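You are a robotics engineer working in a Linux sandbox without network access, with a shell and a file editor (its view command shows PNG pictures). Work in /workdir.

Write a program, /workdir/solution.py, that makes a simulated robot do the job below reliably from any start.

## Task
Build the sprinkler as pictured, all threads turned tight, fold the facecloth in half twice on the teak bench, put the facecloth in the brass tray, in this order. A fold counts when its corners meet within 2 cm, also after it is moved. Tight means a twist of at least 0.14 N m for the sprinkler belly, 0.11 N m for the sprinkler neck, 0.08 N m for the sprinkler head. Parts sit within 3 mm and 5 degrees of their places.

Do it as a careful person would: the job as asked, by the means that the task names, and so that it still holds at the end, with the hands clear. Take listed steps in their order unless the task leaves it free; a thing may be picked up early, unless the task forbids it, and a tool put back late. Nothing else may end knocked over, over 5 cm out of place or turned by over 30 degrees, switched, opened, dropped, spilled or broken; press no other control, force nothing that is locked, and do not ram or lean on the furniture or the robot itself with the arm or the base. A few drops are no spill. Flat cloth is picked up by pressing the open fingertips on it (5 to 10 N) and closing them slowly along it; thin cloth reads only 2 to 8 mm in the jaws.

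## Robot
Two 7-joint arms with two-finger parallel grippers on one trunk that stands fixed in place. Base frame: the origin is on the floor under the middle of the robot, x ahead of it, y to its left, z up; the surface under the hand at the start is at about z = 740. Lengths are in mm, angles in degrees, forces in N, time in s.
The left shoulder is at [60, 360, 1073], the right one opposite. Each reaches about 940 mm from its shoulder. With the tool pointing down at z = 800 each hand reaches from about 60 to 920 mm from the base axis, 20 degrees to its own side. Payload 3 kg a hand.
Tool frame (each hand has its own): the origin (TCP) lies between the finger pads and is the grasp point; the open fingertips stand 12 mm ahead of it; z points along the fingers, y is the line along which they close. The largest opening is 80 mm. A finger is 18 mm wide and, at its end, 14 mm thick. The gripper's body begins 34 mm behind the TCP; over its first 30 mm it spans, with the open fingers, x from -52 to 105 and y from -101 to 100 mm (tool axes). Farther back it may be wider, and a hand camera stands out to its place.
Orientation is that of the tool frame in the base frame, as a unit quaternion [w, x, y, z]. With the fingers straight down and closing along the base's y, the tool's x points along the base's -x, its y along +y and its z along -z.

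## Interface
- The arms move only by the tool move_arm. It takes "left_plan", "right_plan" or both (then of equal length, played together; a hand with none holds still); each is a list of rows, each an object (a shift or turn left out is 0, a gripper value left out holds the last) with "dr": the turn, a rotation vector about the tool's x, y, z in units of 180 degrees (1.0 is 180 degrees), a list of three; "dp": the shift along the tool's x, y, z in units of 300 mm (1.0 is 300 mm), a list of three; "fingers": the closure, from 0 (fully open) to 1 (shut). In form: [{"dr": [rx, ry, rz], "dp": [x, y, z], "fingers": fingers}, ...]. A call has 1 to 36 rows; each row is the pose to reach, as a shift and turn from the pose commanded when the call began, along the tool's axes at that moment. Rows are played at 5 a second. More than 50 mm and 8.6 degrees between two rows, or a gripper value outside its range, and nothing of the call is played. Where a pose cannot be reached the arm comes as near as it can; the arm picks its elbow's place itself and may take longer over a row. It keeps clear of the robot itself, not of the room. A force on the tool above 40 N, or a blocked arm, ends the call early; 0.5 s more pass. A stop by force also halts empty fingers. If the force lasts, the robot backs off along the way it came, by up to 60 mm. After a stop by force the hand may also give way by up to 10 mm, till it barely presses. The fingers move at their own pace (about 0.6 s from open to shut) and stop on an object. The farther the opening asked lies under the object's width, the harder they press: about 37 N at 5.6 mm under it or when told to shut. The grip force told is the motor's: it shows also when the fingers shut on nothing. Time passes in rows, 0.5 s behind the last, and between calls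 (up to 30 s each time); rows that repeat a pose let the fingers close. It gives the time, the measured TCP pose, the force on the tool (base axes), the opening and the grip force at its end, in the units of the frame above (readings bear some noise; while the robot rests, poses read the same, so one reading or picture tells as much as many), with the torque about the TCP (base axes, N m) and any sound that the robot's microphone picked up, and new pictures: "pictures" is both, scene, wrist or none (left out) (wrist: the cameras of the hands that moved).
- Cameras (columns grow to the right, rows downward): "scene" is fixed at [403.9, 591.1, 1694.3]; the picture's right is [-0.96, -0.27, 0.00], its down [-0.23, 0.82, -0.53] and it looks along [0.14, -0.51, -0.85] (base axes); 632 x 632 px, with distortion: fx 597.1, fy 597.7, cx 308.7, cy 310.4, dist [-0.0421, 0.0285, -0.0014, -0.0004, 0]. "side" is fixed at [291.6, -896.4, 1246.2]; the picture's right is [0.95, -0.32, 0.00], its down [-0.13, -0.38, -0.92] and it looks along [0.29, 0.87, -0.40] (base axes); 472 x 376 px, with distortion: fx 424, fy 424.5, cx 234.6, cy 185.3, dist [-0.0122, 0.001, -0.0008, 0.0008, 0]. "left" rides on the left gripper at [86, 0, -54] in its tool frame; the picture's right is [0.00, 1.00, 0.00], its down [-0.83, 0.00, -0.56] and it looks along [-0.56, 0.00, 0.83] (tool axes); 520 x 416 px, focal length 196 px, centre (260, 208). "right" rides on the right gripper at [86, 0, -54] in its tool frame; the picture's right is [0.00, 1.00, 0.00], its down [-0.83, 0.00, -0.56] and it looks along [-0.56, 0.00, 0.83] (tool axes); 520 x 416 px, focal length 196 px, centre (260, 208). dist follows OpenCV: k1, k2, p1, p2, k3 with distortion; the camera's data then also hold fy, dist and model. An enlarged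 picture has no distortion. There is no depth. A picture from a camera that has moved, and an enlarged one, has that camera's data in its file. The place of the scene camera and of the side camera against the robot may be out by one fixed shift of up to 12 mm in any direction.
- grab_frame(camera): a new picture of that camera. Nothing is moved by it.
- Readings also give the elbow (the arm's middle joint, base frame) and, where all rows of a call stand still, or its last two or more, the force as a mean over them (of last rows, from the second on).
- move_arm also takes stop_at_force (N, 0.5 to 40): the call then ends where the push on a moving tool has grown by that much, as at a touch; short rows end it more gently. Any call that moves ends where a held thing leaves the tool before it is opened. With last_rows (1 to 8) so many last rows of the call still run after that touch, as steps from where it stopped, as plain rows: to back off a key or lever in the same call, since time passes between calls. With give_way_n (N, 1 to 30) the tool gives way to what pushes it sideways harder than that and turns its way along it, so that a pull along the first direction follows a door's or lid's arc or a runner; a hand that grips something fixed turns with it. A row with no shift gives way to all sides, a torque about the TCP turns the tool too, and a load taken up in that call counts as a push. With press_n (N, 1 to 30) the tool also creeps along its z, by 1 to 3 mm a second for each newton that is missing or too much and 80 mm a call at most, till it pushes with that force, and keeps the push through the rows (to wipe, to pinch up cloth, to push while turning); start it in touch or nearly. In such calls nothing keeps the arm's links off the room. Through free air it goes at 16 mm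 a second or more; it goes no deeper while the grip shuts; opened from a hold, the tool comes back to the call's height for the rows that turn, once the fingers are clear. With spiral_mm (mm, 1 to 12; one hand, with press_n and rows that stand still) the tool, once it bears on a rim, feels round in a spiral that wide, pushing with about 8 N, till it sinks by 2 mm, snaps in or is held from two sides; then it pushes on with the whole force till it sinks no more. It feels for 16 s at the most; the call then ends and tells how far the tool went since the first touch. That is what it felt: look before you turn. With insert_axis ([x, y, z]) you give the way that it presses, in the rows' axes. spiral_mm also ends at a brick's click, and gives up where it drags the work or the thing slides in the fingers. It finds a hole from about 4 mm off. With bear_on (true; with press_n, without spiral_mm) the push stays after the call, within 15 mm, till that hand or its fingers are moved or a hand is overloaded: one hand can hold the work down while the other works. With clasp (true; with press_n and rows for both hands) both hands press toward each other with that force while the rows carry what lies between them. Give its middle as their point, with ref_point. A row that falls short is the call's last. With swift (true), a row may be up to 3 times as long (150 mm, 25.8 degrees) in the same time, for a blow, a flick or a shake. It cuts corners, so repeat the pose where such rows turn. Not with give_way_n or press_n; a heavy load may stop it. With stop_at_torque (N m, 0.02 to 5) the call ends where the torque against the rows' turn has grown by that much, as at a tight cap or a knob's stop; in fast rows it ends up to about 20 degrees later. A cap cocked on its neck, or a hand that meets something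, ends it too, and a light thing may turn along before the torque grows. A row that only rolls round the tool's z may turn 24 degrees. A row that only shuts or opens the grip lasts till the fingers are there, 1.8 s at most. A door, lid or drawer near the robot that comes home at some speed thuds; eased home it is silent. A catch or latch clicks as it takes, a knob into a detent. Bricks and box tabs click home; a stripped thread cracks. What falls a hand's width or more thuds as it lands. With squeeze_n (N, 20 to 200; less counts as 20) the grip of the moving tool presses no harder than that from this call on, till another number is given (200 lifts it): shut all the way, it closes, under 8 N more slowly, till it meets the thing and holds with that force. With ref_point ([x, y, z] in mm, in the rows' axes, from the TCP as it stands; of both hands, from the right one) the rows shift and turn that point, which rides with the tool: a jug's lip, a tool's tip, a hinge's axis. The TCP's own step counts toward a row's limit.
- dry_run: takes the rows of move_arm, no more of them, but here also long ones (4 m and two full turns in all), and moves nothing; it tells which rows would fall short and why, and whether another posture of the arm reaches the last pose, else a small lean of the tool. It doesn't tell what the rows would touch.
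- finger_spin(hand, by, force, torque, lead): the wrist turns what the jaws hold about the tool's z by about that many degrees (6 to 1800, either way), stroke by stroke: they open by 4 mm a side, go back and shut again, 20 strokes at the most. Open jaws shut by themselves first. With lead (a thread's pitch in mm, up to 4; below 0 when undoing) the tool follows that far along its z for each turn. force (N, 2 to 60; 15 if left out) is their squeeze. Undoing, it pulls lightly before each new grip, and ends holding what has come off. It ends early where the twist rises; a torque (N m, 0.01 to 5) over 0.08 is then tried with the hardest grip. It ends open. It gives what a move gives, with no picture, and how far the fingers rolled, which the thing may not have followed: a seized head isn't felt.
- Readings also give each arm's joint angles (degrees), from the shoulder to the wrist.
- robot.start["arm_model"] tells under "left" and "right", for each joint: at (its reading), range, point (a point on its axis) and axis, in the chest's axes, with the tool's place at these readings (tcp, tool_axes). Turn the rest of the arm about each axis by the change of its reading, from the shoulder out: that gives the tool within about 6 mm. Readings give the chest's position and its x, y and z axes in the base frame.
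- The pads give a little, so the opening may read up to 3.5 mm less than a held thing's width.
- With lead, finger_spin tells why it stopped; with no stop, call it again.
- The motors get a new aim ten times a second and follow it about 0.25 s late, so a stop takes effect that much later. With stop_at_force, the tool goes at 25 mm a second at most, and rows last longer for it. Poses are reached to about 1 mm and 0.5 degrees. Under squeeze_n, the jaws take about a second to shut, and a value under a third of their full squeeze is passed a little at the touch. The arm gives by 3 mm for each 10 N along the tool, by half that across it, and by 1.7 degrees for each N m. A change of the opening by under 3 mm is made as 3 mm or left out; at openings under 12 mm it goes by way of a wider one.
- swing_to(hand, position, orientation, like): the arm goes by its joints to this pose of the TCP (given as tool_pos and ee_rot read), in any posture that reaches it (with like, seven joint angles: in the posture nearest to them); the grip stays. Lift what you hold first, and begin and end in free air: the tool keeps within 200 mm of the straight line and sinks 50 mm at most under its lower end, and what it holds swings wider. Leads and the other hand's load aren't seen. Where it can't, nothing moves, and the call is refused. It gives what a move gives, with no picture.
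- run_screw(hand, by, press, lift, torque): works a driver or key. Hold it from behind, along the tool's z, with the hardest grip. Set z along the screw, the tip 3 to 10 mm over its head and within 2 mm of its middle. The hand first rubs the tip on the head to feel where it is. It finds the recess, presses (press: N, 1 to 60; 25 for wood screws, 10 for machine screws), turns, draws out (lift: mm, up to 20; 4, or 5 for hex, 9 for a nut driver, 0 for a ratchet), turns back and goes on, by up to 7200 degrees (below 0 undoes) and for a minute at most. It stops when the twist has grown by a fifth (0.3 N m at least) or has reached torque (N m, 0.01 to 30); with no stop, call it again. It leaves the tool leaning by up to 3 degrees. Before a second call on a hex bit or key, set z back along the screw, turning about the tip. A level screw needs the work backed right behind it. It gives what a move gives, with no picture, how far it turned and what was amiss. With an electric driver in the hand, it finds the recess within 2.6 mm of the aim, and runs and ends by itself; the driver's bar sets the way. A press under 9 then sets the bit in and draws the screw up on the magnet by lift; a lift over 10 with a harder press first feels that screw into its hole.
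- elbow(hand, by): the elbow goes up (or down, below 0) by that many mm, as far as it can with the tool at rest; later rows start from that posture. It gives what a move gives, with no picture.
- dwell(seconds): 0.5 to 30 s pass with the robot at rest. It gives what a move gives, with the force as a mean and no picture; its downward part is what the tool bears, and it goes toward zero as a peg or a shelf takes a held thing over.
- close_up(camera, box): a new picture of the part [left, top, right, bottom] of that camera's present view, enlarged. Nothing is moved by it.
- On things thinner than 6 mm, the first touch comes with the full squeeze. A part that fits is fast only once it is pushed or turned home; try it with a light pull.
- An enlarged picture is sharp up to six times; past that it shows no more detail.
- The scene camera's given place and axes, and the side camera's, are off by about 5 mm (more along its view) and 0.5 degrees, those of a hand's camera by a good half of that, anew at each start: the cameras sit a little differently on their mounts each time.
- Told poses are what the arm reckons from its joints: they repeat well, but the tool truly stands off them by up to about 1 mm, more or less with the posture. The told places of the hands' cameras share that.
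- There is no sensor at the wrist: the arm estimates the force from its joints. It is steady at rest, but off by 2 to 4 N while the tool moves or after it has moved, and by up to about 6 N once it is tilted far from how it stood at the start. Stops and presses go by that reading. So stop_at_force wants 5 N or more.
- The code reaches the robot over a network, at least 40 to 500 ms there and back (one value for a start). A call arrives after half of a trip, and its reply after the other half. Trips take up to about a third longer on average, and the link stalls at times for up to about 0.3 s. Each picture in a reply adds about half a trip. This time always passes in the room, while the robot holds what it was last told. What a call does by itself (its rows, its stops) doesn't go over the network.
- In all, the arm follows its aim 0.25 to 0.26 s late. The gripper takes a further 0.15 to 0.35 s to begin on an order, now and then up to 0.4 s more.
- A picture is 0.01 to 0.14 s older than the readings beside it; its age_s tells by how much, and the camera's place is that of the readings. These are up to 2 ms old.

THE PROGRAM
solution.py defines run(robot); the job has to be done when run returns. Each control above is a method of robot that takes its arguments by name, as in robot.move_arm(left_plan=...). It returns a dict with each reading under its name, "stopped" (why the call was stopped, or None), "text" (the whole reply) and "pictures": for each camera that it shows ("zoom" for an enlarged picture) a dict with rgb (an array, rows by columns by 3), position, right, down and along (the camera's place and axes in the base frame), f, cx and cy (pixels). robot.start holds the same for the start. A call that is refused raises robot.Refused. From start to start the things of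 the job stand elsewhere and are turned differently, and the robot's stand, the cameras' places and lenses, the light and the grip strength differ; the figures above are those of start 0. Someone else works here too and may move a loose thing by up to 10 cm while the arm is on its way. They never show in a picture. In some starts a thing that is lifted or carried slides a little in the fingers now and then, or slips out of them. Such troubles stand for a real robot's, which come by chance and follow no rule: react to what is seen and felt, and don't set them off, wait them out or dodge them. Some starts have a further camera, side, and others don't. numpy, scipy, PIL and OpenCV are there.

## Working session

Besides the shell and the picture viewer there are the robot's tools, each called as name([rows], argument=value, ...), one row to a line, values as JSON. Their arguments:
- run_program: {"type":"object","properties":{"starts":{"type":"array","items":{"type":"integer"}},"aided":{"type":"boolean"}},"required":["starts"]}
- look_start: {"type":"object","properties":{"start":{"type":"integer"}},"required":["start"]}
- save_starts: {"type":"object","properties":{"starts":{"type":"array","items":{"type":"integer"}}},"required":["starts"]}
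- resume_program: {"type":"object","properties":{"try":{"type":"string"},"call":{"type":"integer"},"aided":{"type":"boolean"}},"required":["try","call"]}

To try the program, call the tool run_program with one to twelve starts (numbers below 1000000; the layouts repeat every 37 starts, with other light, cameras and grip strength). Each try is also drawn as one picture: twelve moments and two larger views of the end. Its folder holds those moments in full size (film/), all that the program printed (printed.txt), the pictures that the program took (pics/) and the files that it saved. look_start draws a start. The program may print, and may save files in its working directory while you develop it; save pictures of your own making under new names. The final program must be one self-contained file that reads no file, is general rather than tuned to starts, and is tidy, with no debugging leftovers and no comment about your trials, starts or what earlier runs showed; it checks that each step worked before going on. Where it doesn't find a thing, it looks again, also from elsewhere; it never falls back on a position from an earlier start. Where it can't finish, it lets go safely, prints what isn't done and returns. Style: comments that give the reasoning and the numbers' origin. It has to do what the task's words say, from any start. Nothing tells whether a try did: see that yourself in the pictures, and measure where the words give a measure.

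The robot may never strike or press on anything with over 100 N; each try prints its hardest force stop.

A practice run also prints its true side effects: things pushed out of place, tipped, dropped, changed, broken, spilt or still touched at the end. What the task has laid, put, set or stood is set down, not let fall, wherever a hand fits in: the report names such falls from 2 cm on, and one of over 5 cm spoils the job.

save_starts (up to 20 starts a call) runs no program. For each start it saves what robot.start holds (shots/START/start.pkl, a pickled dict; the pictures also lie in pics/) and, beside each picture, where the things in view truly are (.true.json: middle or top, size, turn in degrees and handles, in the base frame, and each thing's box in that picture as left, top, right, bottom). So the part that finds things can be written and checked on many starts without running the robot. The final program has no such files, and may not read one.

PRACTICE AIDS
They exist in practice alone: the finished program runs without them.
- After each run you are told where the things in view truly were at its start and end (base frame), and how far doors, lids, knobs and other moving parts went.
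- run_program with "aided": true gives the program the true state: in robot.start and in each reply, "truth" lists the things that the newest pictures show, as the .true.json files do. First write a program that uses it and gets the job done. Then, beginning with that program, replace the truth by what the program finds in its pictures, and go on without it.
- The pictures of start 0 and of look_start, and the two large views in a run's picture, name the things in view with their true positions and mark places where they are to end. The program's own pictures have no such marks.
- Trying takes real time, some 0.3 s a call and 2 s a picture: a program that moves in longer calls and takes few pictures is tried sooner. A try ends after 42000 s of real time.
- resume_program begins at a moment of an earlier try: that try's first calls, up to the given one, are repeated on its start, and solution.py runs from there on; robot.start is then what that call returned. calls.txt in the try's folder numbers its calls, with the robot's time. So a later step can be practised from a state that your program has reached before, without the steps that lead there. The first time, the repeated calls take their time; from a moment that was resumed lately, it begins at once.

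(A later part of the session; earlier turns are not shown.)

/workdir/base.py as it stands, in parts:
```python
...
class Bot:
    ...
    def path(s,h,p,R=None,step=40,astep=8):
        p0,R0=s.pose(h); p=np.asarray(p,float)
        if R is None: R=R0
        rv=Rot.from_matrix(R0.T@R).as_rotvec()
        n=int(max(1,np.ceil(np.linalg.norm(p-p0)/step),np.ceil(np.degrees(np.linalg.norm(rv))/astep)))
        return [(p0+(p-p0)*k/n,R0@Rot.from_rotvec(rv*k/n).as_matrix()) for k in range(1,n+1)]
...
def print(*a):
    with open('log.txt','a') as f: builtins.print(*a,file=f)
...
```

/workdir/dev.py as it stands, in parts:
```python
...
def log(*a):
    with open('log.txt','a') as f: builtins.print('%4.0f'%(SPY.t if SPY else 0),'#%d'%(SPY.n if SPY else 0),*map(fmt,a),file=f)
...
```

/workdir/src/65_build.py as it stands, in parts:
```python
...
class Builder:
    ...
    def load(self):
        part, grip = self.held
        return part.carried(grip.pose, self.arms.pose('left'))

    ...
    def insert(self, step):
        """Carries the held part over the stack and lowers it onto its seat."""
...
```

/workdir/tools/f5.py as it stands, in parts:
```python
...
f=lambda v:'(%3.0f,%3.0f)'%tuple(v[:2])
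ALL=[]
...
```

```bash
cd /workdir && cat e28.py; grep -v "out of reach, appr" runs/063_start31/log.txt | cut -c1-200; cat src/10_arms.py; cat src/20_view.py
```

```text
def resumed(R):
    R.grab_frame(camera='scene'); A=Arms(R); E=Eyes(A); T=dict(R.truth)
    for h,m in zip(HANDS,MOUNTS): E.mount[h]=np.r_[m[:3],np.radians(m[3:])]
    if 'leaflet' not in T: T['leaflet']=dict(centre=[T['board']['centre'][0]+400,T['board']['centre'][1],0],yaw=-90)
    room=true_room(A,T); F=Folder(A,E,room); F.calibrated=True; A.yaw_near['right']=70
    C=true_corners(); c=C[C[:,2].argmin()]; F.order=np.argsort(C[:,2]); return F,Edge(c,c+198*heading(-19))
def state(F,pad,tag,pic=True):
    if pic: F.eyes.closer('left',pad.at([-20,90],[[-20],[40]],[[[0]],[[40]]]).reshape(-1,3))
    C=true_corners('','right')[F.order]; D=(C-pad.start)@pad.axes.T
    print(tag,fmt(D.round()),'3D',fmt([norm(C[i]-C[j]).round() for i,j in((0,1),(2,3),(1,2),(0,3))]))
def pat(F,pad,a,b,push,roll=0,pitch=0,yaw=90):
    A=F.arms; p=pose_at(pad.at(a,b,60),pad.yaw+yaw,pitch,roll)
    A.move('right',p,opening=0); A.feel('right',at_height(p,BENCH+30),stride=4); A.grip(['right'],0,press_n=push); A.grip(['right'],0,press_n=push); z=A.pose('right')[2]-BENCH
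    state(F,pad,'  under',False)
    A.ease('right'); A.move('right',shifted(A.pose('right'),UP*45),stride=10); state(F,pad,'pat %d %d %dN z%.1f'%(a,b,push,z))
@guarded
def run(R):
    F,pad=resumed(R); pad=F.put_in_tray(pad); state(F,pad,'laid')
    R.dwell(seconds=10); state(F,pad,'dwelt')
    pat(F,pad,13,13,6); pat(F,pad,3,3,15); pat(F,pad,35,13,15); pat(F,pad,13,35,15); pat(F,pad,0,0,25)
 919 #4    tray err [0 1.5] -0.25
 926 #7   swung [-80.7 50.3 91.4 138 -60.1 62.3 -20.8] [521.3 -285.5 928.6 71.2 -0.25 -0.04]
 927 #9   piece [[-11 -9] [190 -6] [-14 133] [182 137]] 1 L [201 196] W [142 143] rough 1.4
 927 #9    T piece [[-10 -8 14] [-3 -4 31] [0 0 3] [-2 -7 9]] max 13 open 0.27 top 33
 939 #13   pinched right 78 z 21.2 -0.33 w 13.8 q6 45.9
 939 #14    T scooped [[56 0 21] [37 3 51] [60 8 11] [58 3 18]] max 24 open 0.23 top 59
 942 #16   left behind 0
 942 #17    T lifted [[115 1 140] [96 5 171] [119 9 131] [117 4 138]] max 23 open 0.14 top 178
 963 #26   piece [[-5 12] [193 2] [-0 147] [199 144]] 1 L [198 199] W [135 142] rough 1.4
 963 #26    T piece [[-2 21 16] [3 19 31] [1 24 7] [1 21 12]] max 5 open 0.26 top 45
 965 #29    tray err [0 1.5] -0.25
 965 #31 PRINT laid [[6 12 7] [6 9 12] [3 9 16] [7 7 31]] 3D [6 16 5 25]
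 976 #34 PRINT dwelt [[6 12 7] [6 9 12] [3 9 16] [7 7 31]] 3D [6 16 5 25]
 983 #39 PRINT   under [[6 10 5] [5 9 8] [0 7 11] [8 6 14]] 3D [4 8 6 10]
 986 #43 PRINT pat 13 13 6N z28.7 [[5 10 7] [3 8 12] [-2 7 17] [7 5 26]] 3D [6 13 7 20]
 992 #48 PRINT   under [[7 8 5] [4 6 6] [-1 6 8] [8 5 11]] 3D [3 9 5 7]
 994 #52 PRINT pat 3 3 15N z24.6 [[6 9 7] [3 7 12] [-3 6 16] [6 3 26]] 3D [6 14 7 20]
1000 #57 PRINT   under [[6 8 5] [4 6 9] [-2 5 15] [8 3 20]] 3D [5 11 8 16]
1002 #61 PRINT pat 35 13 15N z27.4 [[5 8 7] [3 6 12] [-3 5 16] [5 0 25]] 3D [6 13 7 19]
1008 #66 PRINT   under [[6 7 6] [3 5 9] [-2 4 13] [6 2 20]] 3D [5 11 6 15]
1011 #70 PRINT pat 13 35 15N z28.0 [[5 7 7] [2 5 12] [-4 4 17] [6 -1 25]] 3D [6 13 8 19]
1018 #75 PRINT   under [[6 5 5] [4 2 6] [-2 1 7] [7 -3 9]] 3D [4 10 6 9]
1021 #79 PRINT pat 0 0 25N z23.0 [[5 5 7] [2 2 12] [-4 1 17] [5 -4 25]] 3D [6 13 8 20]


# ---------------------------------------------------------------- the arms
HANDS = ('left', 'right')
WIDE_OPEN = 80.0
GIVE = 0.3  # mm that the arm gives along the tool for each newton, as the task gives it


def closure(opening):
    return float(np.clip(1 - opening / WIDE_OPEN, 0, 1))


class Arms:
    """Moves the hands by poses in the base frame and keeps the newest readings."""

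    def __init__(self, robot):
        self.robot = robot
        self.reply = robot.start
        self.yaw_near = dict.fromkeys(HANDS, 0.0)
        self.chain = {hand: Chain(robot.start, hand) for hand in HANDS}

    def pose(self, hand):
        w, x, y, z = self.reply[hand + '_ee_rot']
        turn = Rotation.from_quat([x, y, z, w]) * Rotation.from_matrix(FINGERS_DOWN)
        yaw, pitch, roll = turn.as_euler('ZYX', degrees=True)
        yaw = self.yaw_near[hand] + wrap(yaw - self.yaw_near[hand])
        return pose_at(self.reply[hand + '_tool_pos'], yaw, pitch, roll)

    def joints(self, hand):
        return np.array(self.reply[hand + '_joint angles'], float)

    def width(self, hand):
        return self.reply[hand + '_grip_width']

    def push(self, hand):
        """How hard the tool presses along its fingers."""
        return -axes_of(self.pose(hand))[:, 2] @ self.reply[hand + '_contact_force']

    def rows(self, hand, poses, opening=None):
        """Poses as rows of move_arm, which count from the present pose along the tool's axes."""
        now = self.pose(hand)
        axes = axes_of(now)
        shifts = (poses[:, :3] - now[:3]) @ axes / 300
        turns = Rotation.from_matrix(axes.T @ axes_of(poses)).as_rotvec() / np.pi
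        for before, turn in zip(turns, turns[1:]):
            if norm(turn - before) > 1:  # past half a turn a rotation vector flips over
                turn -= 2 * unit(turn)
        grip = {} if opening is None else {'fingers': closure(opening)}
        return [{'dp': p.tolist(), 'dr': r.tolist(), **grip} for p, r in zip(shifts, turns)]

    def ask(self, control, **arguments):
        """Calls one of the robot's controls. A refusal has moved nothing, and counts as a mishap."""
        try:
            return getattr(self.robot, control)(**arguments)
        except self.robot.Refused as refusal:
            raise Mishap(f'{control} was refused ({refusal})') from None

    def play(self, plans, **options):
        """One call of move_arm. Returns whether it ran to its end."""
        self.reply = self.ask('move_arm', **{hand + '_plan': rows for hand, rows in plans.items()}, **options)
        return not self.reply['stopped']

    def glide(self, ways, opening=None, stride=40.0, turn=8.0, **options):
        """Takes one hand or both through their waypoints. Returns whether they got there."""
        hands = list(ways)
        points = np.array([[self.pose(hand), *ways[hand]] for hand in hands]).swapaxes(0, 1)
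        steps = steps_through(points, stride, turn)
        for first in range(0, len(steps), 36):
            part = steps[first:first + 36]
            plans = {hand: self.rows(hand, part[:, k], opening) for k, hand in enumerate(hands)}
            self.yaw_near.update({hand: part[len(part) // 2, k, 3] for k, hand in enumerate(hands)})
            if not self.play(plans, **options):
                return False
            # A row out of reach ends the call without a stop being told.
            miss = np.array([self.pose(hand) for hand in hands]) - part[-1]
            if norm(miss[:, :3]).max() > 12 or np.abs(miss[:, 4]).max() > 4:
                return False
        return True

    def move_all(self, ways, **options):
        if not self.glide(ways, **options):
            raise Mishap(self.reply['stopped'] or 'a pose was out of reach')

    def move(self, hand, *ways, **options):
        self.move_all({hand: ways}, **options)

    def rise(self, hand, z):
        """Lifts a hand straight up, unless it is that high already."""
        if self.pose(hand)[2] < z:
            self.move(hand, at_height(self.pose(hand), z))

    def settle(self, hand, pose):
        """Moves, then makes up for what the arm fell short by."""
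        self.move(hand, pose)
        if norm((self.pose(hand) - pose)[:3]) > 0.3:
            self.move(hand, pose)

    def feel(self, hand, *ways, stride=5.0):
        """Moves slowly and stops at a touch. Returns whether something was touched."""
        # The force reads up to 4 N off in motion, so 6 N is the lightest sure touch.
        return not self.glide({hand: ways}, stride=stride, stop_at_force=6)

    def grip(self, hands, opening, **options):
        self.play({hand: [{'fingers': closure(opening)}] * 3 for hand in hands}, **options)

    def open_slowly(self, hands, opening, step):
        openings = np.r_[np.arange(max(map(self.width, hands)) + step, opening, step), opening, opening]
        self.play({hand: [{'fingers': closure(each)} for each in openings] for hand in hands})

    def advance(self, hand, distance):
        """Shifts the tool along its fingers, or back for a distance below 0."""
        count = int(abs(distance) // 30) + 1
        return self.play({hand: [{'dp': [0, 0, distance * k / count / 300]}
                                 for k in range(1, count + 1)]})

    def roll(self, hand, angle, pace=22.0, **options):
        """Turns a hand that points down about its fingers; above 0 is clockwise from above."""
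        count = int(np.ceil(abs(angle) / pace))
        self.yaw_near[hand] = self.pose(hand)[3] - angle / 2
        return self.play({hand: [{'dr': [0, 0, angle * k / count / 180]}
                                 for k in range(1, count + 1)]}, **options)

    def ease(self, hand):
        """Takes back the push that a pressing call leaves on."""
        self.advance(hand, -GIVE * max(self.push(hand) - 1, 0))

    def raise_elbow(self, hand):
        """Move by move the elbow drifts to one side; this brings it back over the arm."""
        points = self.chain[hand].forward(self.joints(hand))[0]
        if abs((points[3] - points[0]) @ unit(np.cross(points[4] - points[0], UP))) > 60:
            self.reply = self.ask('elbow', hand=hand, by=100)

    def swing(self, hand, like):
        """Takes the posture that is nearest to these joint angles; the hand stays where it is."""
        self.reply = self.ask('swing_to', hand=hand, position=self.reply[hand + '_tool_pos'],
                              orientation=self.reply[hand + '_ee_rot'], like=list(like))

    def unwind(self, hand):
        """Takes the posture that the arm had at the start."""
        self.raise_elbow(hand)
        self.swing(hand, self.chain[hand].told.tolist())

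    def reaches(self, hand, *ways):
        """Whether the arm could follow these waypoints from its present posture."""
        steps = steps_through([self.pose(hand), *ways], stride=400, turn=45)
        reply = self.ask('dry_run', **{hand + '_plan': self.rows(hand, steps[:36])})
        return 'short' not in reply['text']


# ---------------------------------------------------------------- pictures
# The hands' cameras as the task gives them: place and axes in the tool frame, size and lens.
CAMERA_PLACE = np.array([86.0, 0.0, -54.0])
CAMERA_AXES = np.array([[0, 1, 0], [-0.8267, 0, -0.5626], [-0.5626, 0, 0.8267]]).T
CAMERA_SIZE = np.array([520.0, 416.0])
CAMERA_F = 196.0


def hand_blocks(opening):
    """The hand as boxes in the tool frame, each by its lowest and its highest corner.

    Finger tips and body are the task's figures; the rest was measured from pictures.
    """
    blocks = [((-33, -101, -100), (33, 101, -34)),  # body
              ((-52, -45, -100), (98, 45, -45)), ((0, -45, -100), (105, 45, -57)),  # the camera
              ((-86, -24, -158), (0, 24, -105))]  # the handle on the wrist
    for side in (-1, 1):
        for wide, thick, back, front in ((9, 14, -12, 12), (11, 27, -34, -10)):
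            y = sorted((side * opening / 2, side * (opening / 2 + thick)))
            blocks.append(((-wide, y[0], back), (wide, y[1], front)))
    return np.array(blocks, float)


def sample(image, pixels):
    """The image at fractional pixels, given in an array of any shape."""
    flat = pixels.reshape(-1, 2).astype(np.float32)
    rows = -(-len(flat) // 4096)  # cv2.remap takes no side over 32767
    grid = np.resize(flat, (rows, min(len(flat), 4096), 2))
    values = cv2.remap(image, grid, None, cv2.INTER_LINEAR, borderMode=cv2.BORDER_REPLICATE)
    depth = image.shape[2:]
    return values.reshape(-1, *depth)[:len(flat)].reshape(pixels.shape[:-1] + depth)


class View:
    """A picture of a hand's camera with its geometry. Pixel centres lie on whole numbers."""

    def __init__(self, picture, mount, opening):
        self.rgb = picture['rgb']
        self.told_place = np.array(picture['position'], float)
        self.told_axes = np.array([picture['right'], picture['down'], picture['along']], float).T
        self.f = picture['f']
        self.centre = np.array([picture['cx'], picture['cy']]) - 0.5
        self.remount(mount)
        smooth = cv2.GaussianBlur(self.rgb.astype(np.float32), (0, 0), 0.9)
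        # Brightness counts less than hue for edges: polished metal is full of highlights.
        self.lab = cv2.cvtColor(smooth / 255, cv2.COLOR_RGB2Lab) * np.float32([0.7, 1, 1])
        # Ratios of the channels do not change with the light's strength; 8 tames dark grain.
        red, green, blue = np.log(smooth + 8).transpose(2, 0, 1)
        self.hue = np.dstack([red - green, blue - green])
        self.light = green
        self.free = self.past_the_hand(opening)

    def past_the_hand(self, opening):
        """1 where the picture shows the room and 0 where the hand's own fingers or body are."""
        free = np.ones(self.rgb.shape[:2], np.uint8)
        blocks = hand_blocks(opening) + np.array([-2.5, 2.5])[:, None]
        for block in np.delete(blocks, [1, 2, 3], axis=0):
            local = (np.array(list(itertools.product(*block.T))) - CAMERA_PLACE) @ CAMERA_AXES
            pixels = self.centre + self.f * local[:, :2] / np.maximum(local[:, 2:], 5.0)
            cv2.fillConvexPoly(free, cv2.convexHull(pixels.astype(np.int32)), 0)
        free[[0, -1]] = free[:, [0, -1]] = 0
        return free

    def remount(self, mount):
        """Corrects the told pose by a shift (mm) and a turn (radians) in the camera's axes."""
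        self.place = self.told_place + self.told_axes @ mount[:3]
        self.axes = self.told_axes @ Rotation.from_rotvec(mount[3:]).as_matrix()

    def project(self, points):
        local = (points - self.place) @ self.axes
        return self.centre + self.f * local[..., :2] / np.maximum(local[..., 2:], 1.0)

    def rays(self, pixels):
        flat = (pixels - self.centre) / self.f
        return unit(flat @ self.axes[:, :2].T + self.axes[:, 2])

    def on_level(self, pixels, z):
        rays = self.rays(pixels)
        return self.place + rays * (z - self.place[2]) / np.minimum(rays[..., 2:], -1e-3)

    def shows(self, pixels):
        return sample(self.free, pixels) > 0

    def scale(self, point):
        """Pixels to the mm at that point."""
        return self.f / ((point - self.place) @ self.axes[:, 2])


class Eyes:
    """Takes pictures with the hands' cameras."""

    def __init__(self, arms):
        self.arms = arms
        self.mount = {hand: np.zeros(6) for hand in HANDS}

    def whole(self, hand):
        picture = self.arms.robot.grab_frame(camera=hand)['pictures'][hand]
        return View(picture, self.mount[hand], self.arms.width(hand))

    def closer(self, hand, points, tiles=1):
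        """An enlarged picture that holds these points, put together from tiles by tiles."""
        pose = self.arms.pose(hand)
        local = ((points - pose[:3]) @ axes_of(pose) - CAMERA_PLACE) @ CAMERA_AXES
        pixels = CAMERA_SIZE / 2 + CAMERA_F * local[:, :2] / np.maximum(local[:, 2:], 1.0)
        # Past six times a picture shows no more. Sizes of 10 by 8 keep the tiles on whole pixels.
        share = np.clip((np.ptp(pixels, axis=0) / CAMERA_SIZE).max(), 1 / 6, 1)
        tile = np.array([10, 8]) * min(np.ceil(share * 52 / tiles), 52 // tiles)
        corner = (pixels.min(0) + pixels.max(0) - tile * tiles) / 2
        corner = np.clip(corner, 0, CAMERA_SIZE - tile * tiles).round()
        pictures = [[self.arms.robot.close_up(
            camera=hand, box=[*map(float, corner + tile * (i, j)), *map(float, corner + tile * (i + 1, j + 1))]
        )['pictures']['zoom'] for i in range(tiles)] for j in range(tiles)]
        rgb = np.vstack([np.hstack([picture['rgb'] for picture in row]) for row in pictures])
        return View({**pictures[0][0], 'rgb': rgb}, self.mount[hand], self.arms.width(hand))
```

```bash
cd /workdir && python3 tools/p.py 3 640 512 064_start21:617,631 064_start32:844,858 064_start1:656,670
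```

```text
(no output)
```

View /workdir/v/a.png

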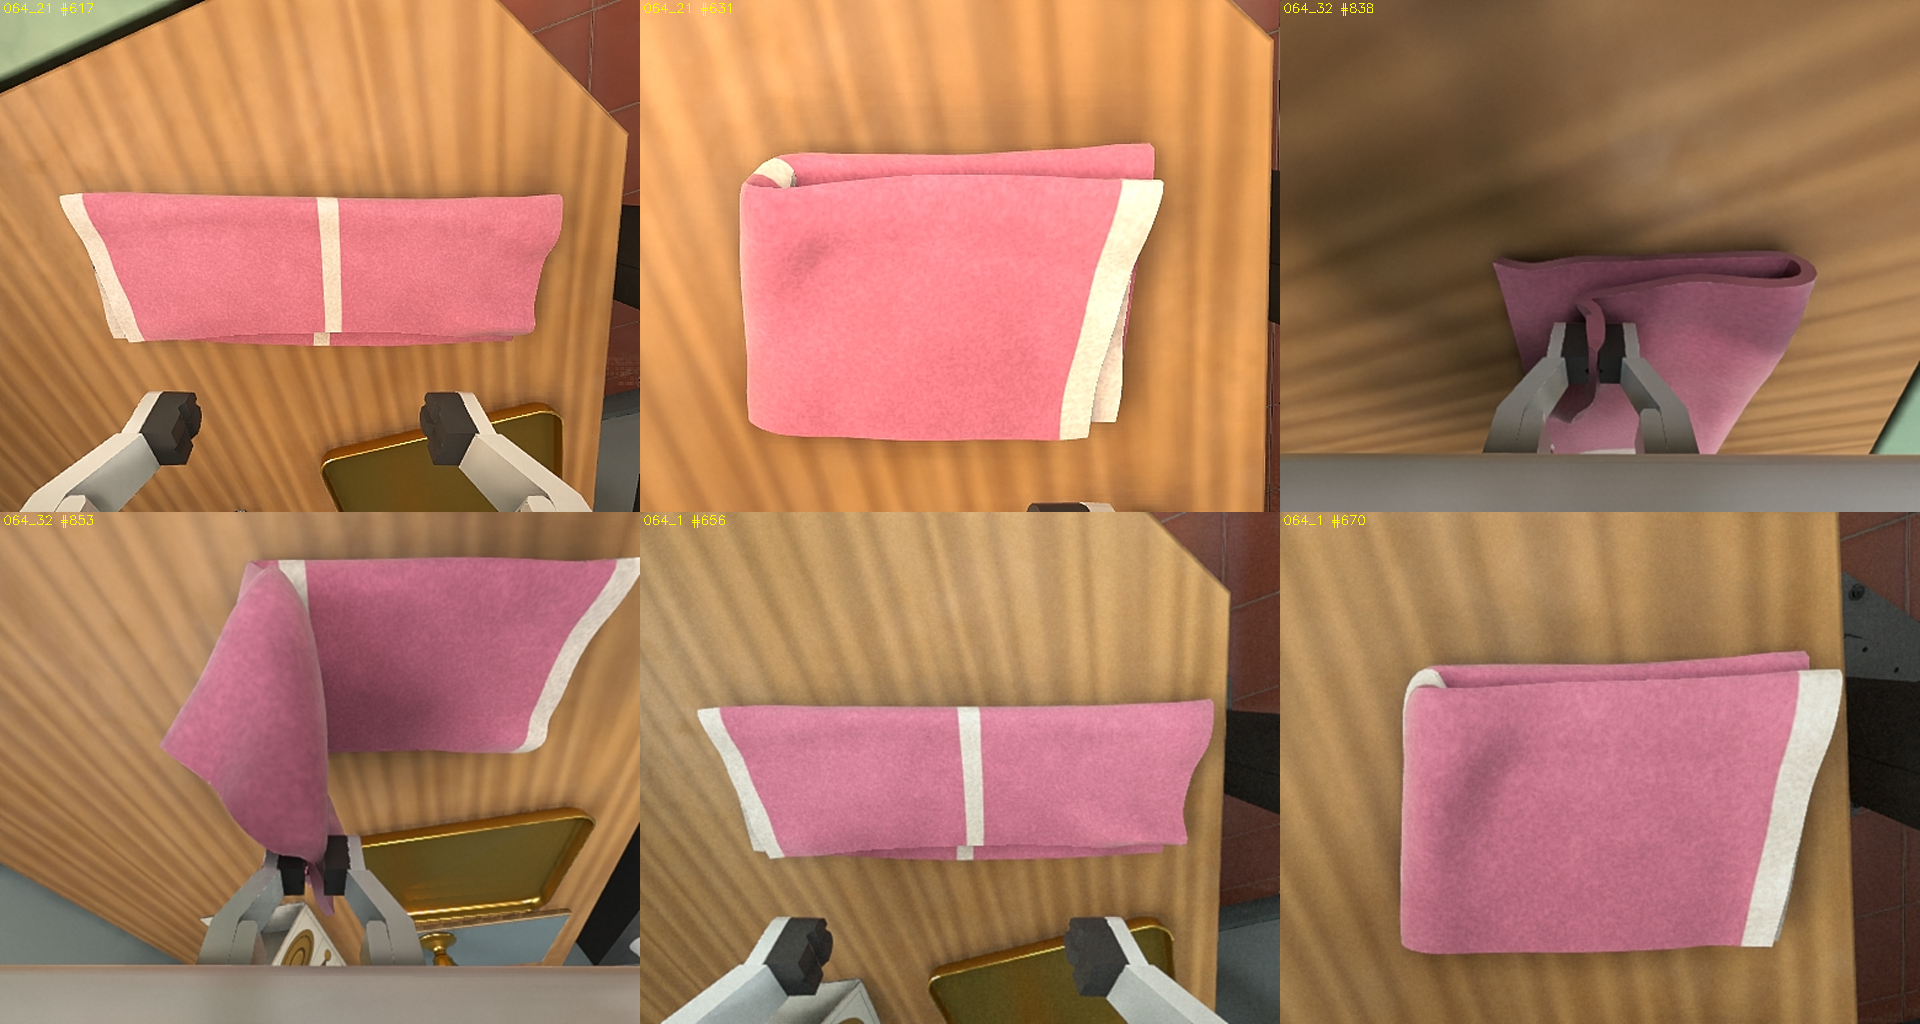

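```bash
cd /workdir && cat > tools/f14.py <<'E'
import sys; sys.path.insert(0,'tools')
from f5 import *
rng=np.random.default_rng(0)
S=[]
for c in ALL:
    P=c['P']
    if len(P)>=3: S.append(P[2]-P[2][0])
    if len(P)>=4 and (P[-1][3,2]-P[-1][0,2])<28: S.append(P[-1]-P[-1][0])
S=[Q*[s,s,1]+np.c_[rng.normal(0,2,(4,2)),np.zeros(4)] for Q in S for s in (0.9,1,1,1.1,1.3)]
def tip(Q,t,z,ang):
    p=Q[:,:2]-np.outer(Q[:,2]-z,t); return p[(p@[np.cos(np.radians(ang)),np.sin(np.radians(ang))]).argmin()]
def est(Q,mode,T=1.5):
    pts=[tip(Q,(0,0),0,a) for a in (20,45,70)]
    if 't' in mode: pts.append([tip(Q,(0,T),18,70)[0],tip(Q,(T,0),18,20)[1]])
    if 'f' in mode: pts.append(tip(Q,(-T,0),0,20))
    if 'F' in mode: pts.append(tip(Q,(-T,0),0,45))
    if 'd' in mode: pts.append(tip(Q,(-T,-T*0.7),0,45))
    if 'l' in mode: pts.append(tip(Q,(0,-1),0,70))
    return pdist(pts).max()
true=np.array([pdist(Q[:,:2]).max() for Q in S]); print(len(S),(true>20).mean())
for T in (1.5,2.2):
  for mode in ('','t','tf','tF','td','tfl'):
    e=np.array([est(Q,mode,T) for Q in S])
    print(T,'%4s'%mode,'err %.1f sd %.1f'%((e-true).mean(),(e-true).std()),' '.join('| <%d: acc %.2f bad %.3f'%(th,(e<th).mean(),(true[e<th]>20).mean()) for th in (14,16,18)))
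E
python3 tools/f14.py 064 060 056; python3 - <<'E'
import json,glob
import numpy as np
R=[]
for s in range(37):
    t={x['name']:x for x in json.load(open(glob.glob(f'/workdir/shots/{s}/pics/*scene*.true.json')[0]))['things']}
    try: tr=t['brass tray']; f=t['sprinkler foot']
    except KeyError: continue
    R.append([*tr['centre'][:2],tr['yaw']+90,*(np.array(f['centre'])-tr['centre'])[:2],t['teak bench']['top'][0]-399])
R=np.array(R); print(len(R),R.min(0),R.max(0),np.median(R,0))
E
```

```text
405 0.2222222222222222
1.5      err -11.5 sd 7.6 | <14: acc 0.84 bad 0.179 | <16: acc 0.88 bad 0.180 | <18: acc 0.93 bad 0.181
1.5    t err -3.8 sd 4.6 | <14: acc 0.60 bad 0.094 | <16: acc 0.72 bad 0.110 | <18: acc 0.84 bad 0.135
1.5   tf err -2.0 sd 3.0 | <14: acc 0.47 bad 0.058 | <16: acc 0.64 bad 0.085 | <18: acc 0.79 bad 0.100
1.5   tF err -1.9 sd 3.3 | <14: acc 0.45 bad 0.061 | <16: acc 0.63 bad 0.094 | <18: acc 0.77 bad 0.110
1.5   td err -1.5 sd 2.8 | <14: acc 0.40 bad 0.049 | <16: acc 0.56 bad 0.057 | <18: acc 0.76 bad 0.091
1.5  tfl err -1.3 sd 2.7 | <14: acc 0.40 bad 0.050 | <16: acc 0.54 bad 0.051 | <18: acc 0.72 bad 0.082
2.2      err -11.5 sd 7.6 | <14: acc 0.84 bad 0.179 | <16: acc 0.88 bad 0.180 | <18: acc 0.93 bad 0.181
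2.2    t err -3.4 sd 3.9 | <14: acc 0.58 bad 0.081 | <16: acc 0.70 bad 0.092 | <18: acc 0.84 bad 0.130
2.2   tf err -1.2 sd 2.5 | <14: acc 0.40 bad 0.043 | <16: acc 0.55 bad 0.045 | <18: acc 0.73 bad 0.068
2.2   tF err -1.0 sd 2.9 | <14: acc 0.39 bad 0.050 | <16: acc 0.54 bad 0.055 | <18: acc 0.69 bad 0.085
2.2   td err -1.1 sd 2.5 | <14: acc 0.39 bad 0.045 | <16: acc 0.54 bad 0.045 | <18: acc 0.73 bad 0.074
2.2  tfl err -0.9 sd 2.6 | <14: acc 0.38 bad 0.046 | <16: acc 0.53 bad 0.046 | <18: acc 0.71 bad 0.069
37 [ 411. -103.  -20.  -69.  166.  234.] [619. 102.  20. 131. 308. 384.] [499.   7.   1.  15. 238. 284.]
```

```bash
cd /workdir && cat >> tools/f14.py <<'E'
print()
def est2(Q,mode,T=2):
    pts=[[tip(Q,(0,T),18,70)[0],tip(Q,(T,0),18,20)[1]]]
    if 'O' in mode: pts.append(Q[:,:2].min(0))
    if 'v' in mode: pts+=[tip(Q,(0,0),0,a) for a in (12,45,78)]
    if 'l' in mode: pts.append(tip(Q,(-0.2,-1.3),0,70))
    if 'f' in mode: pts.append(tip(Q,(-1.3,0),0,20))
    return pdist(pts).max()
for mode in ('O','v','Ol','vl','Ovl','Of','Olf','vlf'):
    e=np.array([est2(Q,mode) for Q in S])+rng.normal(0,1.2,len(S))
    print('%4s'%mode,'err %.1f sd %.1f'%((e-true).mean(),(e-true).std()),' '.join('| <%.1f: acc %.2f bad %.3f'%(th,(e<th).mean(),(true[e<th]>20).mean()) for th in np.percentile(e,[40,55,70])))
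print('fold 1: W_near vs across offset, etc')
X=np.array([[c['O'][0][2,1]-c['O'][0][0,1],c['O'][0][2,1],c['O'][0][0,1],(c['P'][0][1]-c['P'][0][0])[1],c['O'][0][3,1],c['O'][0][1,1],(c['P'][0][2]-c['P'][0][3])[1]] for c in ALL])
for cols,y in (([0],3),([1],3),([1,2],3),([4],6),([4,5],6)):
    A=np.c_[X[:,cols],np.ones(len(X))]; k=np.linalg.lstsq(A,X[:,y],rcond=None)[0]; print(cols,k.round(2),'resid',(A@k-X[:,y]).std().round(1),'of',X[:,y].std().round(1))
E
python3 tools/f14.py 064 060 056 | tail -15
```

```text
   O err -4.0 sd 4.3 | <11.7: acc 0.40 bad 0.086 | <13.2: acc 0.55 bad 0.094 | <15.3: acc 0.70 bad 0.124
   v err -3.1 sd 4.1 | <12.0: acc 0.40 bad 0.086 | <14.1: acc 0.55 bad 0.081 | <16.0: acc 0.70 bad 0.099
  Ol err -1.7 sd 3.2 | <13.6: acc 0.40 bad 0.062 | <15.1: acc 0.55 bad 0.067 | <16.9: acc 0.70 bad 0.088
  vl err -1.4 sd 3.0 | <13.8: acc 0.40 bad 0.068 | <15.6: acc 0.55 bad 0.076 | <17.2: acc 0.70 bad 0.085
 Ovl err -1.2 sd 3.0 | <14.0: acc 0.40 bad 0.068 | <15.8: acc 0.55 bad 0.081 | <17.4: acc 0.70 bad 0.085
  Of err -2.4 sd 3.3 | <13.2: acc 0.40 bad 0.049 | <14.7: acc 0.55 bad 0.076 | <16.1: acc 0.70 bad 0.102
 Olf err -1.4 sd 3.1 | <14.1: acc 0.40 bad 0.037 | <15.7: acc 0.55 bad 0.067 | <17.3: acc 0.70 bad 0.081
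 vlf err -1.1 sd 2.7 | <14.2: acc 0.40 bad 0.043 | <15.8: acc 0.55 bad 0.045 | <17.4: acc 0.70 bad 0.067
fold 1: W_near vs across offset, etc
[0] [ 0.04 -5.55] resid 6.4 of 6.4
[1] [   1.33 -178.68] resid 5.3 of 6.4
[1, 2] [   1.13    0.45 -152.05] resid 5.0 of 6.4
[4] [   0.82 -113.37] resid 4.2 of 5.9
[4, 5] [ 7.5000e-01  9.0000e-02 -1.0369e+02] resid 4.2 of 5.9
```

```bash
cd /workdir && python3 tools/p.py 3 640 512 063_start31:30,42,74 064_start21:645 064_start32:873 064_start8:644
```

```text
(no output)
```

View /workdir/v/a.png

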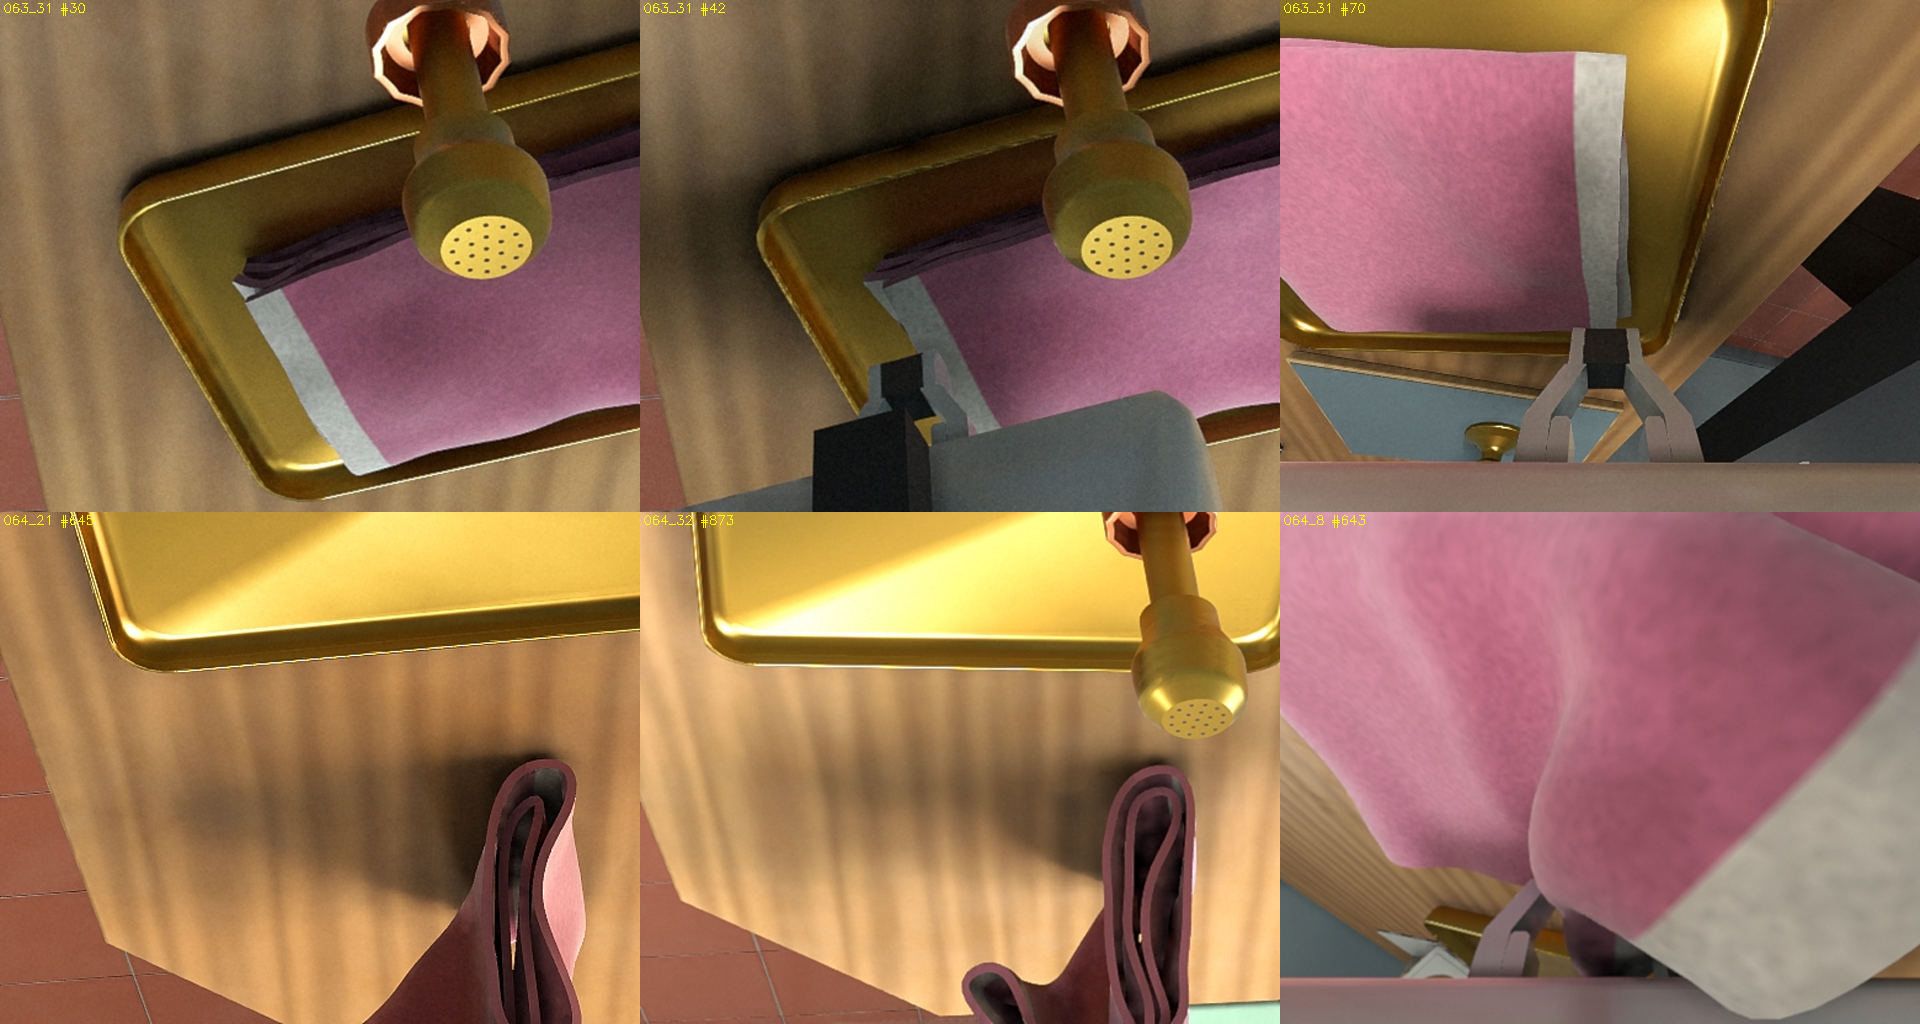

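```bash
cd /workdir && cat > tools/f15.py <<'E'
import sys; sys.path.insert(0,'tools')
from f5 import *
rng=np.random.default_rng(0)
F=np.array([np.r_[(c['P'][2]-c['P'][2][0])[1:,:2].ravel(),(c['P'][-1]-c['P'][-1][0])[1:,:2].ravel()] for c in ALL if len(c['P'])>=4])
print(F.mean(0).round(1),F.std(0).round(1),(F[:,6:]-F[:,:6]).std(0).round(1))
N=4000
G=rng.multivariate_normal(F.mean(0)*0,np.cov(F.T),N)*np.sqrt(6/rng.chisquare(8,N))[:,None]+F.mean(0)
def mk(g,z): return np.c_[np.vstack([[0,0],g.reshape(3,2)]),z]
SB=[mk(g[:6],[0,5,11,rng.normal(23,3)]) for g in G]; S=[mk(g[6:],[0,4,9,rng.normal(17.5,2)]) for g in G]
def tip(Q,t,z,ang):
    p=Q[:,:2]-np.outer(Q[:,2]-z,t); return p[(p@[np.cos(np.radians(ang)),np.sin(np.radians(ang))]).argmin()]+rng.normal(0,1,2)
def est(Q,mode,T=2):
    pts=[]
    if 't' in mode: pts.append([tip(Q,(0,T),18,70)[0],tip(Q,(T,0),18,20)[1]])
    if 'i' in mode: pts.append(tip(Q,(1.3,1.3),17.5 if Q[1,2]==4 else 23,45))
    if 'O' in mode: pts.append(Q[:,:2].min(0))
    if 'v' in mode: pts+=[tip(Q,(0,0),0,a) for a in (15,45,75)]
    if 'l' in mode: pts.append(tip(Q,(-0.2,-1.3),0,70))
    if 'f' in mode: pts.append(tip(Q,(-1.3,0),0,20))
    if 'n' in mode: pts+=[tip(Q,(0.6,0.6),10,a) for a in (15,75)]
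    return pdist(pts).max()
true=np.array([pdist(Q[:,:2]).max() for Q in S]); tb=np.array([pdist(Q[:,:2]).max() for Q in SB]); bad=(true>20)|(tb>20); print((true>20).mean(),(tb>20).mean(),bad.mean())
for mode in ('n','iO','iv','ivO','tO','tv','tvO','tvl','tvf','tvlf','ivlf','ivl'):
    e=np.array([est(Q,mode) for Q in S]); eb=np.array([est(Q,mode) for Q in SB]); m=np.maximum(e,eb)
    print('%4s'%mode,' '.join('| <%.1f: acc %.2f bad %.3f %.3f'%(th,(m<th).mean(),(true[m<th]>20).mean(),bad[m<th].mean()) for th in np.percentile(m,[45,60,75])))
E
python3 tools/f15.py 064 060 056
```

```text
[ -3.4  -2.9 -11.4  -4.7  -0.7  -2.9  -4.9   4.9  -6.6   1.4   2.8   0.8] [2.1 3.6 4.5 4.7 4.8 4.2 6.7 5.6 4.6 6.7 5.9 7.4] [5.7 4.9 5.2 5.5 5.5 6.1]
0.1735 0.07925 0.22025
   n | <8.1: acc 0.45 bad 0.049 0.106 | <10.7: acc 0.60 bad 0.052 0.105 | <13.9: acc 0.75 bad 0.062 0.115
  iO | <14.3: acc 0.45 bad 0.039 0.082 | <16.2: acc 0.60 bad 0.058 0.102 | <18.5: acc 0.75 bad 0.086 0.135
  iv | <15.6: acc 0.45 bad 0.020 0.067 | <17.6: acc 0.60 bad 0.028 0.074 | <19.7: acc 0.75 bad 0.046 0.093
 ivO | <15.9: acc 0.45 bad 0.018 0.067 | <17.9: acc 0.60 bad 0.026 0.075 | <20.2: acc 0.75 bad 0.047 0.096
  tO | <13.1: acc 0.45 bad 0.028 0.071 | <14.4: acc 0.60 bad 0.035 0.078 | <16.4: acc 0.75 bad 0.049 0.094
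  tv | <14.4: acc 0.45 bad 0.017 0.059 | <16.0: acc 0.60 bad 0.021 0.064 | <18.1: acc 0.75 bad 0.027 0.075
 tvO | <14.7: acc 0.45 bad 0.016 0.060 | <16.2: acc 0.60 bad 0.019 0.065 | <18.4: acc 0.75 bad 0.027 0.076
 tvl | <16.2: acc 0.45 bad 0.013 0.032 | <17.6: acc 0.60 bad 0.014 0.037 | <19.5: acc 0.75 bad 0.025 0.054
 tvf | <15.6: acc 0.45 bad 0.013 0.047 | <16.6: acc 0.60 bad 0.017 0.058 | <18.4: acc 0.75 bad 0.024 0.069
tvlf | <16.6: acc 0.45 bad 0.008 0.009 | <17.9: acc 0.60 bad 0.014 0.022 | <19.6: acc 0.75 bad 0.026 0.048
ivlf | <17.3: acc 0.45 bad 0.016 0.023 | <18.9: acc 0.60 bad 0.022 0.038 | <20.7: acc 0.75 bad 0.042 0.072
 ivl | <17.1: acc 0.45 bad 0.017 0.037 | <18.6: acc 0.60 bad 0.026 0.052 | <20.6: acc 0.75 bad 0.045 0.077
```

```bash
cd /workdir && ls runs/064_start26 runs/064_start7; cat runs/064_start26/printed.txt | head -20; grep -v "out of reach, appr" runs/064_start26/log.txt | grep -n -B8 -A6 "left the tool" | cut -c1-230 | head -60
```

```text
runs/064_start26:
calls.txt
film
film.png
log.txt
moves.pkl
pics
printed.txt
shots.pkl
solution.py

runs/064_start7:
calls.txt
film
film.png
log.txt
moves.pkl
pics
printed.txt
shots.pkl
solution.py
Sprinkler: something was in the way.
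Sprinkler: stopped in row 5 (left hand): the held thing left the tool; the commanded pose is now the measured one.
Sprinkler: the collar was not seen.
Sprinkler: the collar was not seen.
Sprinkler: the collar was not seen.
Sprinkler: the collar was not seen.
Sprinkler: the collar was not seen.
Sprinkler: the collar was not seen.
Sprinkler: the collar was not seen.
Not done: the sprinkler (it lacks: collar, head), folding the facecloth, putting it in the tray.
28- 241 #121     twist {} -0.07 [-0.1 -0.03 -0.02 -0.1 -0.11 -0.06] 849.7 35.5
29- 254 #133     twist {'press_n': 15} 0.12 [0.05 -0.06 -0.05 0.27 0.3 0.24] 846.4 19.3
30- 270 #142   stack foot[469 318 801] t0 az-40 err[0.47 0.91 0.2]/0 102 [0.57 0.62 0.59]
31- 270 #142   inspect belly[469 318 816] t0 az-5 err[0.48 0.84 0.24]/0 0.58 [0.02 -0.07 0.04]
32- 285 #151   study thimble[351 293 762] t0 az-100 err[0.59 0.11 0.4]/0 0.54
33- 285 #154   move [[[351.3 293.6 769.3 34.6 7 0] 19.8 33.8] [429.5 626.3 759 -54.1 7 0]]
34- 295 #157   check thimble [-0.3 0.52 0] 0.44
35- 303 #160   took thimble 18.3 19.8 [0.11 -0.5 -0.05 -0.06 -0.14 -0.03]
36: 311 #163    ! [stopped in row 11 (left hand): the held thing left the tool; the commanded pose is now the measured one]
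37- 311 #163 PRINT Sprinkler: something was in the way.
38- 336 #191   layout 234 881
39- 336 #191   found foot[470 318 801] t0 az-98 err[1.2 1.1 0.25]/0 0.67
40- 336 #191   found neck[409 421 760] t96 az131 err[0.63 0.6 -0.64]/96 0.59
41- 336 #191   found head[351 370 763] t0 az112 err[0.46 1.1 0.42]/0 0.71
42- 336 #191   found collar[287 274 753] t41 az-171 err[0.21 0.75 0.34]/42 0.65
--
72- 636 #337     twist {'press_n': 15} 0.06 [0 0.04 -0.02 0.06 0.19 0.1] 917.5 12.4
73- 642 #343     twist {'press_n': 15} 0.1 [0.14 0.14 -0.01 0.11 0.1 0.13] 917.6 12.2
74- 662 #353   stack foot[465 321 850] t0 az-43 err[-0.19 0.78 0.1]/0 200 [0.57 0.59 0.54]
75- 662 #353   inspect neck[465 321 896] t0 az-21 err[-0.14 0.71 0.2]/0 0.56 [0.05 -0.07 0.1]
76- 683 #364   study collar[286 274 753] t39 az-171 err[0.35 0.28 0.36]/39 0.59
77- 683 #367   move [[[278.8 273.1 763.1 8.9 28 0] 28.8 42.8] [465.4 554.2 760.6 116 51.6 0]]
78- 699 #370   check collar [-0.16 0.1 0.07] 0.56
79- 708 #373   took collar 28.6 28.8 [0.08 -0.6 0.33 -0.2 0.11 -0.19]
80: 709 #374    ! [stopped in row 5 (left hand): the held thing left the tool; the commanded pose is now the measured one]
81: 709 #374 PRINT Sprinkler: stopped in row 5 (left hand): the held thing left the tool; the commanded pose is now the measured one.
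82- 710 #375    ! [heard: thud]
83- 736 #403   layout 234 881
84- 736 #403   found foot[465 321 850] t0 az26 err[0.2 1.2 0.48]/0 0.6
85- 736 #403   found head[351 370 763] t0 az80 err[0.28 1 0.26]/0 0.67
86- 736 #403   found collar[289 267 751] t95 az11 err[23 123 736.1]/90 0.21
87- 784 #412   hunt collar[244 388 745] t122 az0 err[-22.3 244.4 730.4]/90 0.23
```

```bash
cd /workdir && cat > tools/slips.py <<'E'
# slips.py RUN...: every 'left the tool' of the sprinkler phase: height, place, time since the grip
import sys,glob,pickle,re,numpy as np
for run in sys.argv[1:]:
  for d in sorted(glob.glob(f'/workdir/runs/{run}_start*')):
    try: st,M=pickle.load(open(d+'/moves.pkl','rb'))
    except Exception: continue
    took=[(int(m[2]),m[3],float(m[1])) for m in (re.match(r'\s*(\d+) #(\d+)\s+took (\w+)',l) for l in open(d+'/log.txt')) if m]
    cl=[int(m[1]) for m in (re.match(r'\s*\d+ #(\d+)\s+mount right',l) for l in open(d+'/log.txt')) if m]+[1e9]
    by={n:r for n,_,_,r in M}
    for i,(n,name,kw,r) in enumerate(M):
        if n<cl[0] and 'left the tool' in (r['stopped'] or ''):
            t=[x for x in took if x[0]<=n]
            if not t: continue
            t=t[-1]; p0=np.array(by[t[0]]['left_tool_pos']); p=np.array(r['left_tool_pos'])
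            print(d[14:],'#%d'%n,t[1],'take no',len([x for x in took if x[0]<=n]),'/',len(took),'calls since',n-t[0],'dt %.0f'%(r['time_s']-t[2]),'moved',(p-p0).round())
E
python3 tools/slips.py 024 026 050 054 056 060 064
```

```text
026_start11 #46 collar take no 1 / 5 calls since 1 dt 2 moved [-0. -0. 30.]
026_start11 #132 collar take no 3 / 5 calls since 2 dt 4 moved [ 31. 117.  30.]
026_start23 #45 collar take no 1 / 12 calls since 1 dt 2 moved [-0.  1. 60.]
026_start23 #46 collar take no 1 / 12 calls since 2 dt 2 moved [-0.  0. 60.]
026_start23 #326 neck take no 8 / 12 calls since 1 dt 2 moved [-1.  1. 91.]
026_start23 #366 neck take no 9 / 12 calls since 1 dt 2 moved [-0. -0. 90.]
026_start35 #63 belly take no 2 / 18 calls since 1 dt 1 moved [-0.  0. 88.]
026_start35 #375 neck take no 11 / 18 calls since 1 dt 1 moved [-2. -1. 90.]
050_start18 #526 neck take no 12 / 16 calls since 1 dt 4 moved [ 0.  0. -0.]
050_start18 #532 neck take no 12 / 16 calls since 7 dt 15 moved [ 1.  1. -0.]
050_start18 #576 neck take no 13 / 16 calls since 1 dt 4 moved [0. 0. 1.]
050_start18 #621 neck take no 14 / 16 calls since 1 dt 3 moved [-0. -0. -2.]
050_start18 #665 neck take no 15 / 16 calls since 1 dt 4 moved [ 0. -1. -0.]
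050_start19 #199 neck take no 4 / 8 calls since 1 dt 1 moved [ 0.  1. 60.]
050_start23 #261 neck take no 7 / 18 calls since 1 dt 1 moved [-2.  0. 90.]
050_start23 #465 collar take no 11 / 18 calls since 2 dt 6 moved [ -37. -182.  240.]
050_start23 #510 collar take no 12 / 18 calls since 2 dt 3 moved [23. 93. 60.]
050_start29 #311 collar take no 7 / 28 calls since 2 dt 5 moved [ 30. -85. 240.]
050_start35 #232 neck take no 6 / 15 calls since 1 dt 1 moved [-0.  0. 90.]
056_start10 #322 neck take no 9 / 13 calls since 1 dt 1 moved [ 0. -1. 91.]
056_start20 #164 neck take no 3 / 11 calls since 2 dt 2 moved [-0.  1. 90.]
056_start20 #208 neck take no 4 / 11 calls since 1 dt 1 moved [ 0. -0. 89.]
056_start20 #249 neck take no 5 / 11 calls since 1 dt 2 moved [ 1.  0. 90.]
056_start29 #167 neck take no 3 / 10 calls since 1 dt 2 moved [-3.  1. 47.]
056_start29 #210 neck take no 4 / 10 calls since 2 dt 5 moved [ 21. 140.  90.]
056_start29 #391 collar take no 8 / 10 calls since 2 dt 4 moved [ 29. -79. 240.]
056_start3 #342 collar take no 7 / 9 calls since 4 dt 9 moved [141. 240.   8.]
060_start9 #229 neck take no 6 / 10 calls since 1 dt 2 moved [-0.  0. 60.]
064_start26 #163 thimble take no 3 / 7 calls since 3 dt 8 moved [ 79. 333.  12.]
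064_start26 #374 collar take no 7 / 7 calls since 1 dt 1 moved [ -1.  -0. 147.]
064_start7 #327 collar take no 7 / 7 calls since 4 dt 10 moved [166. -13. 221.]
```

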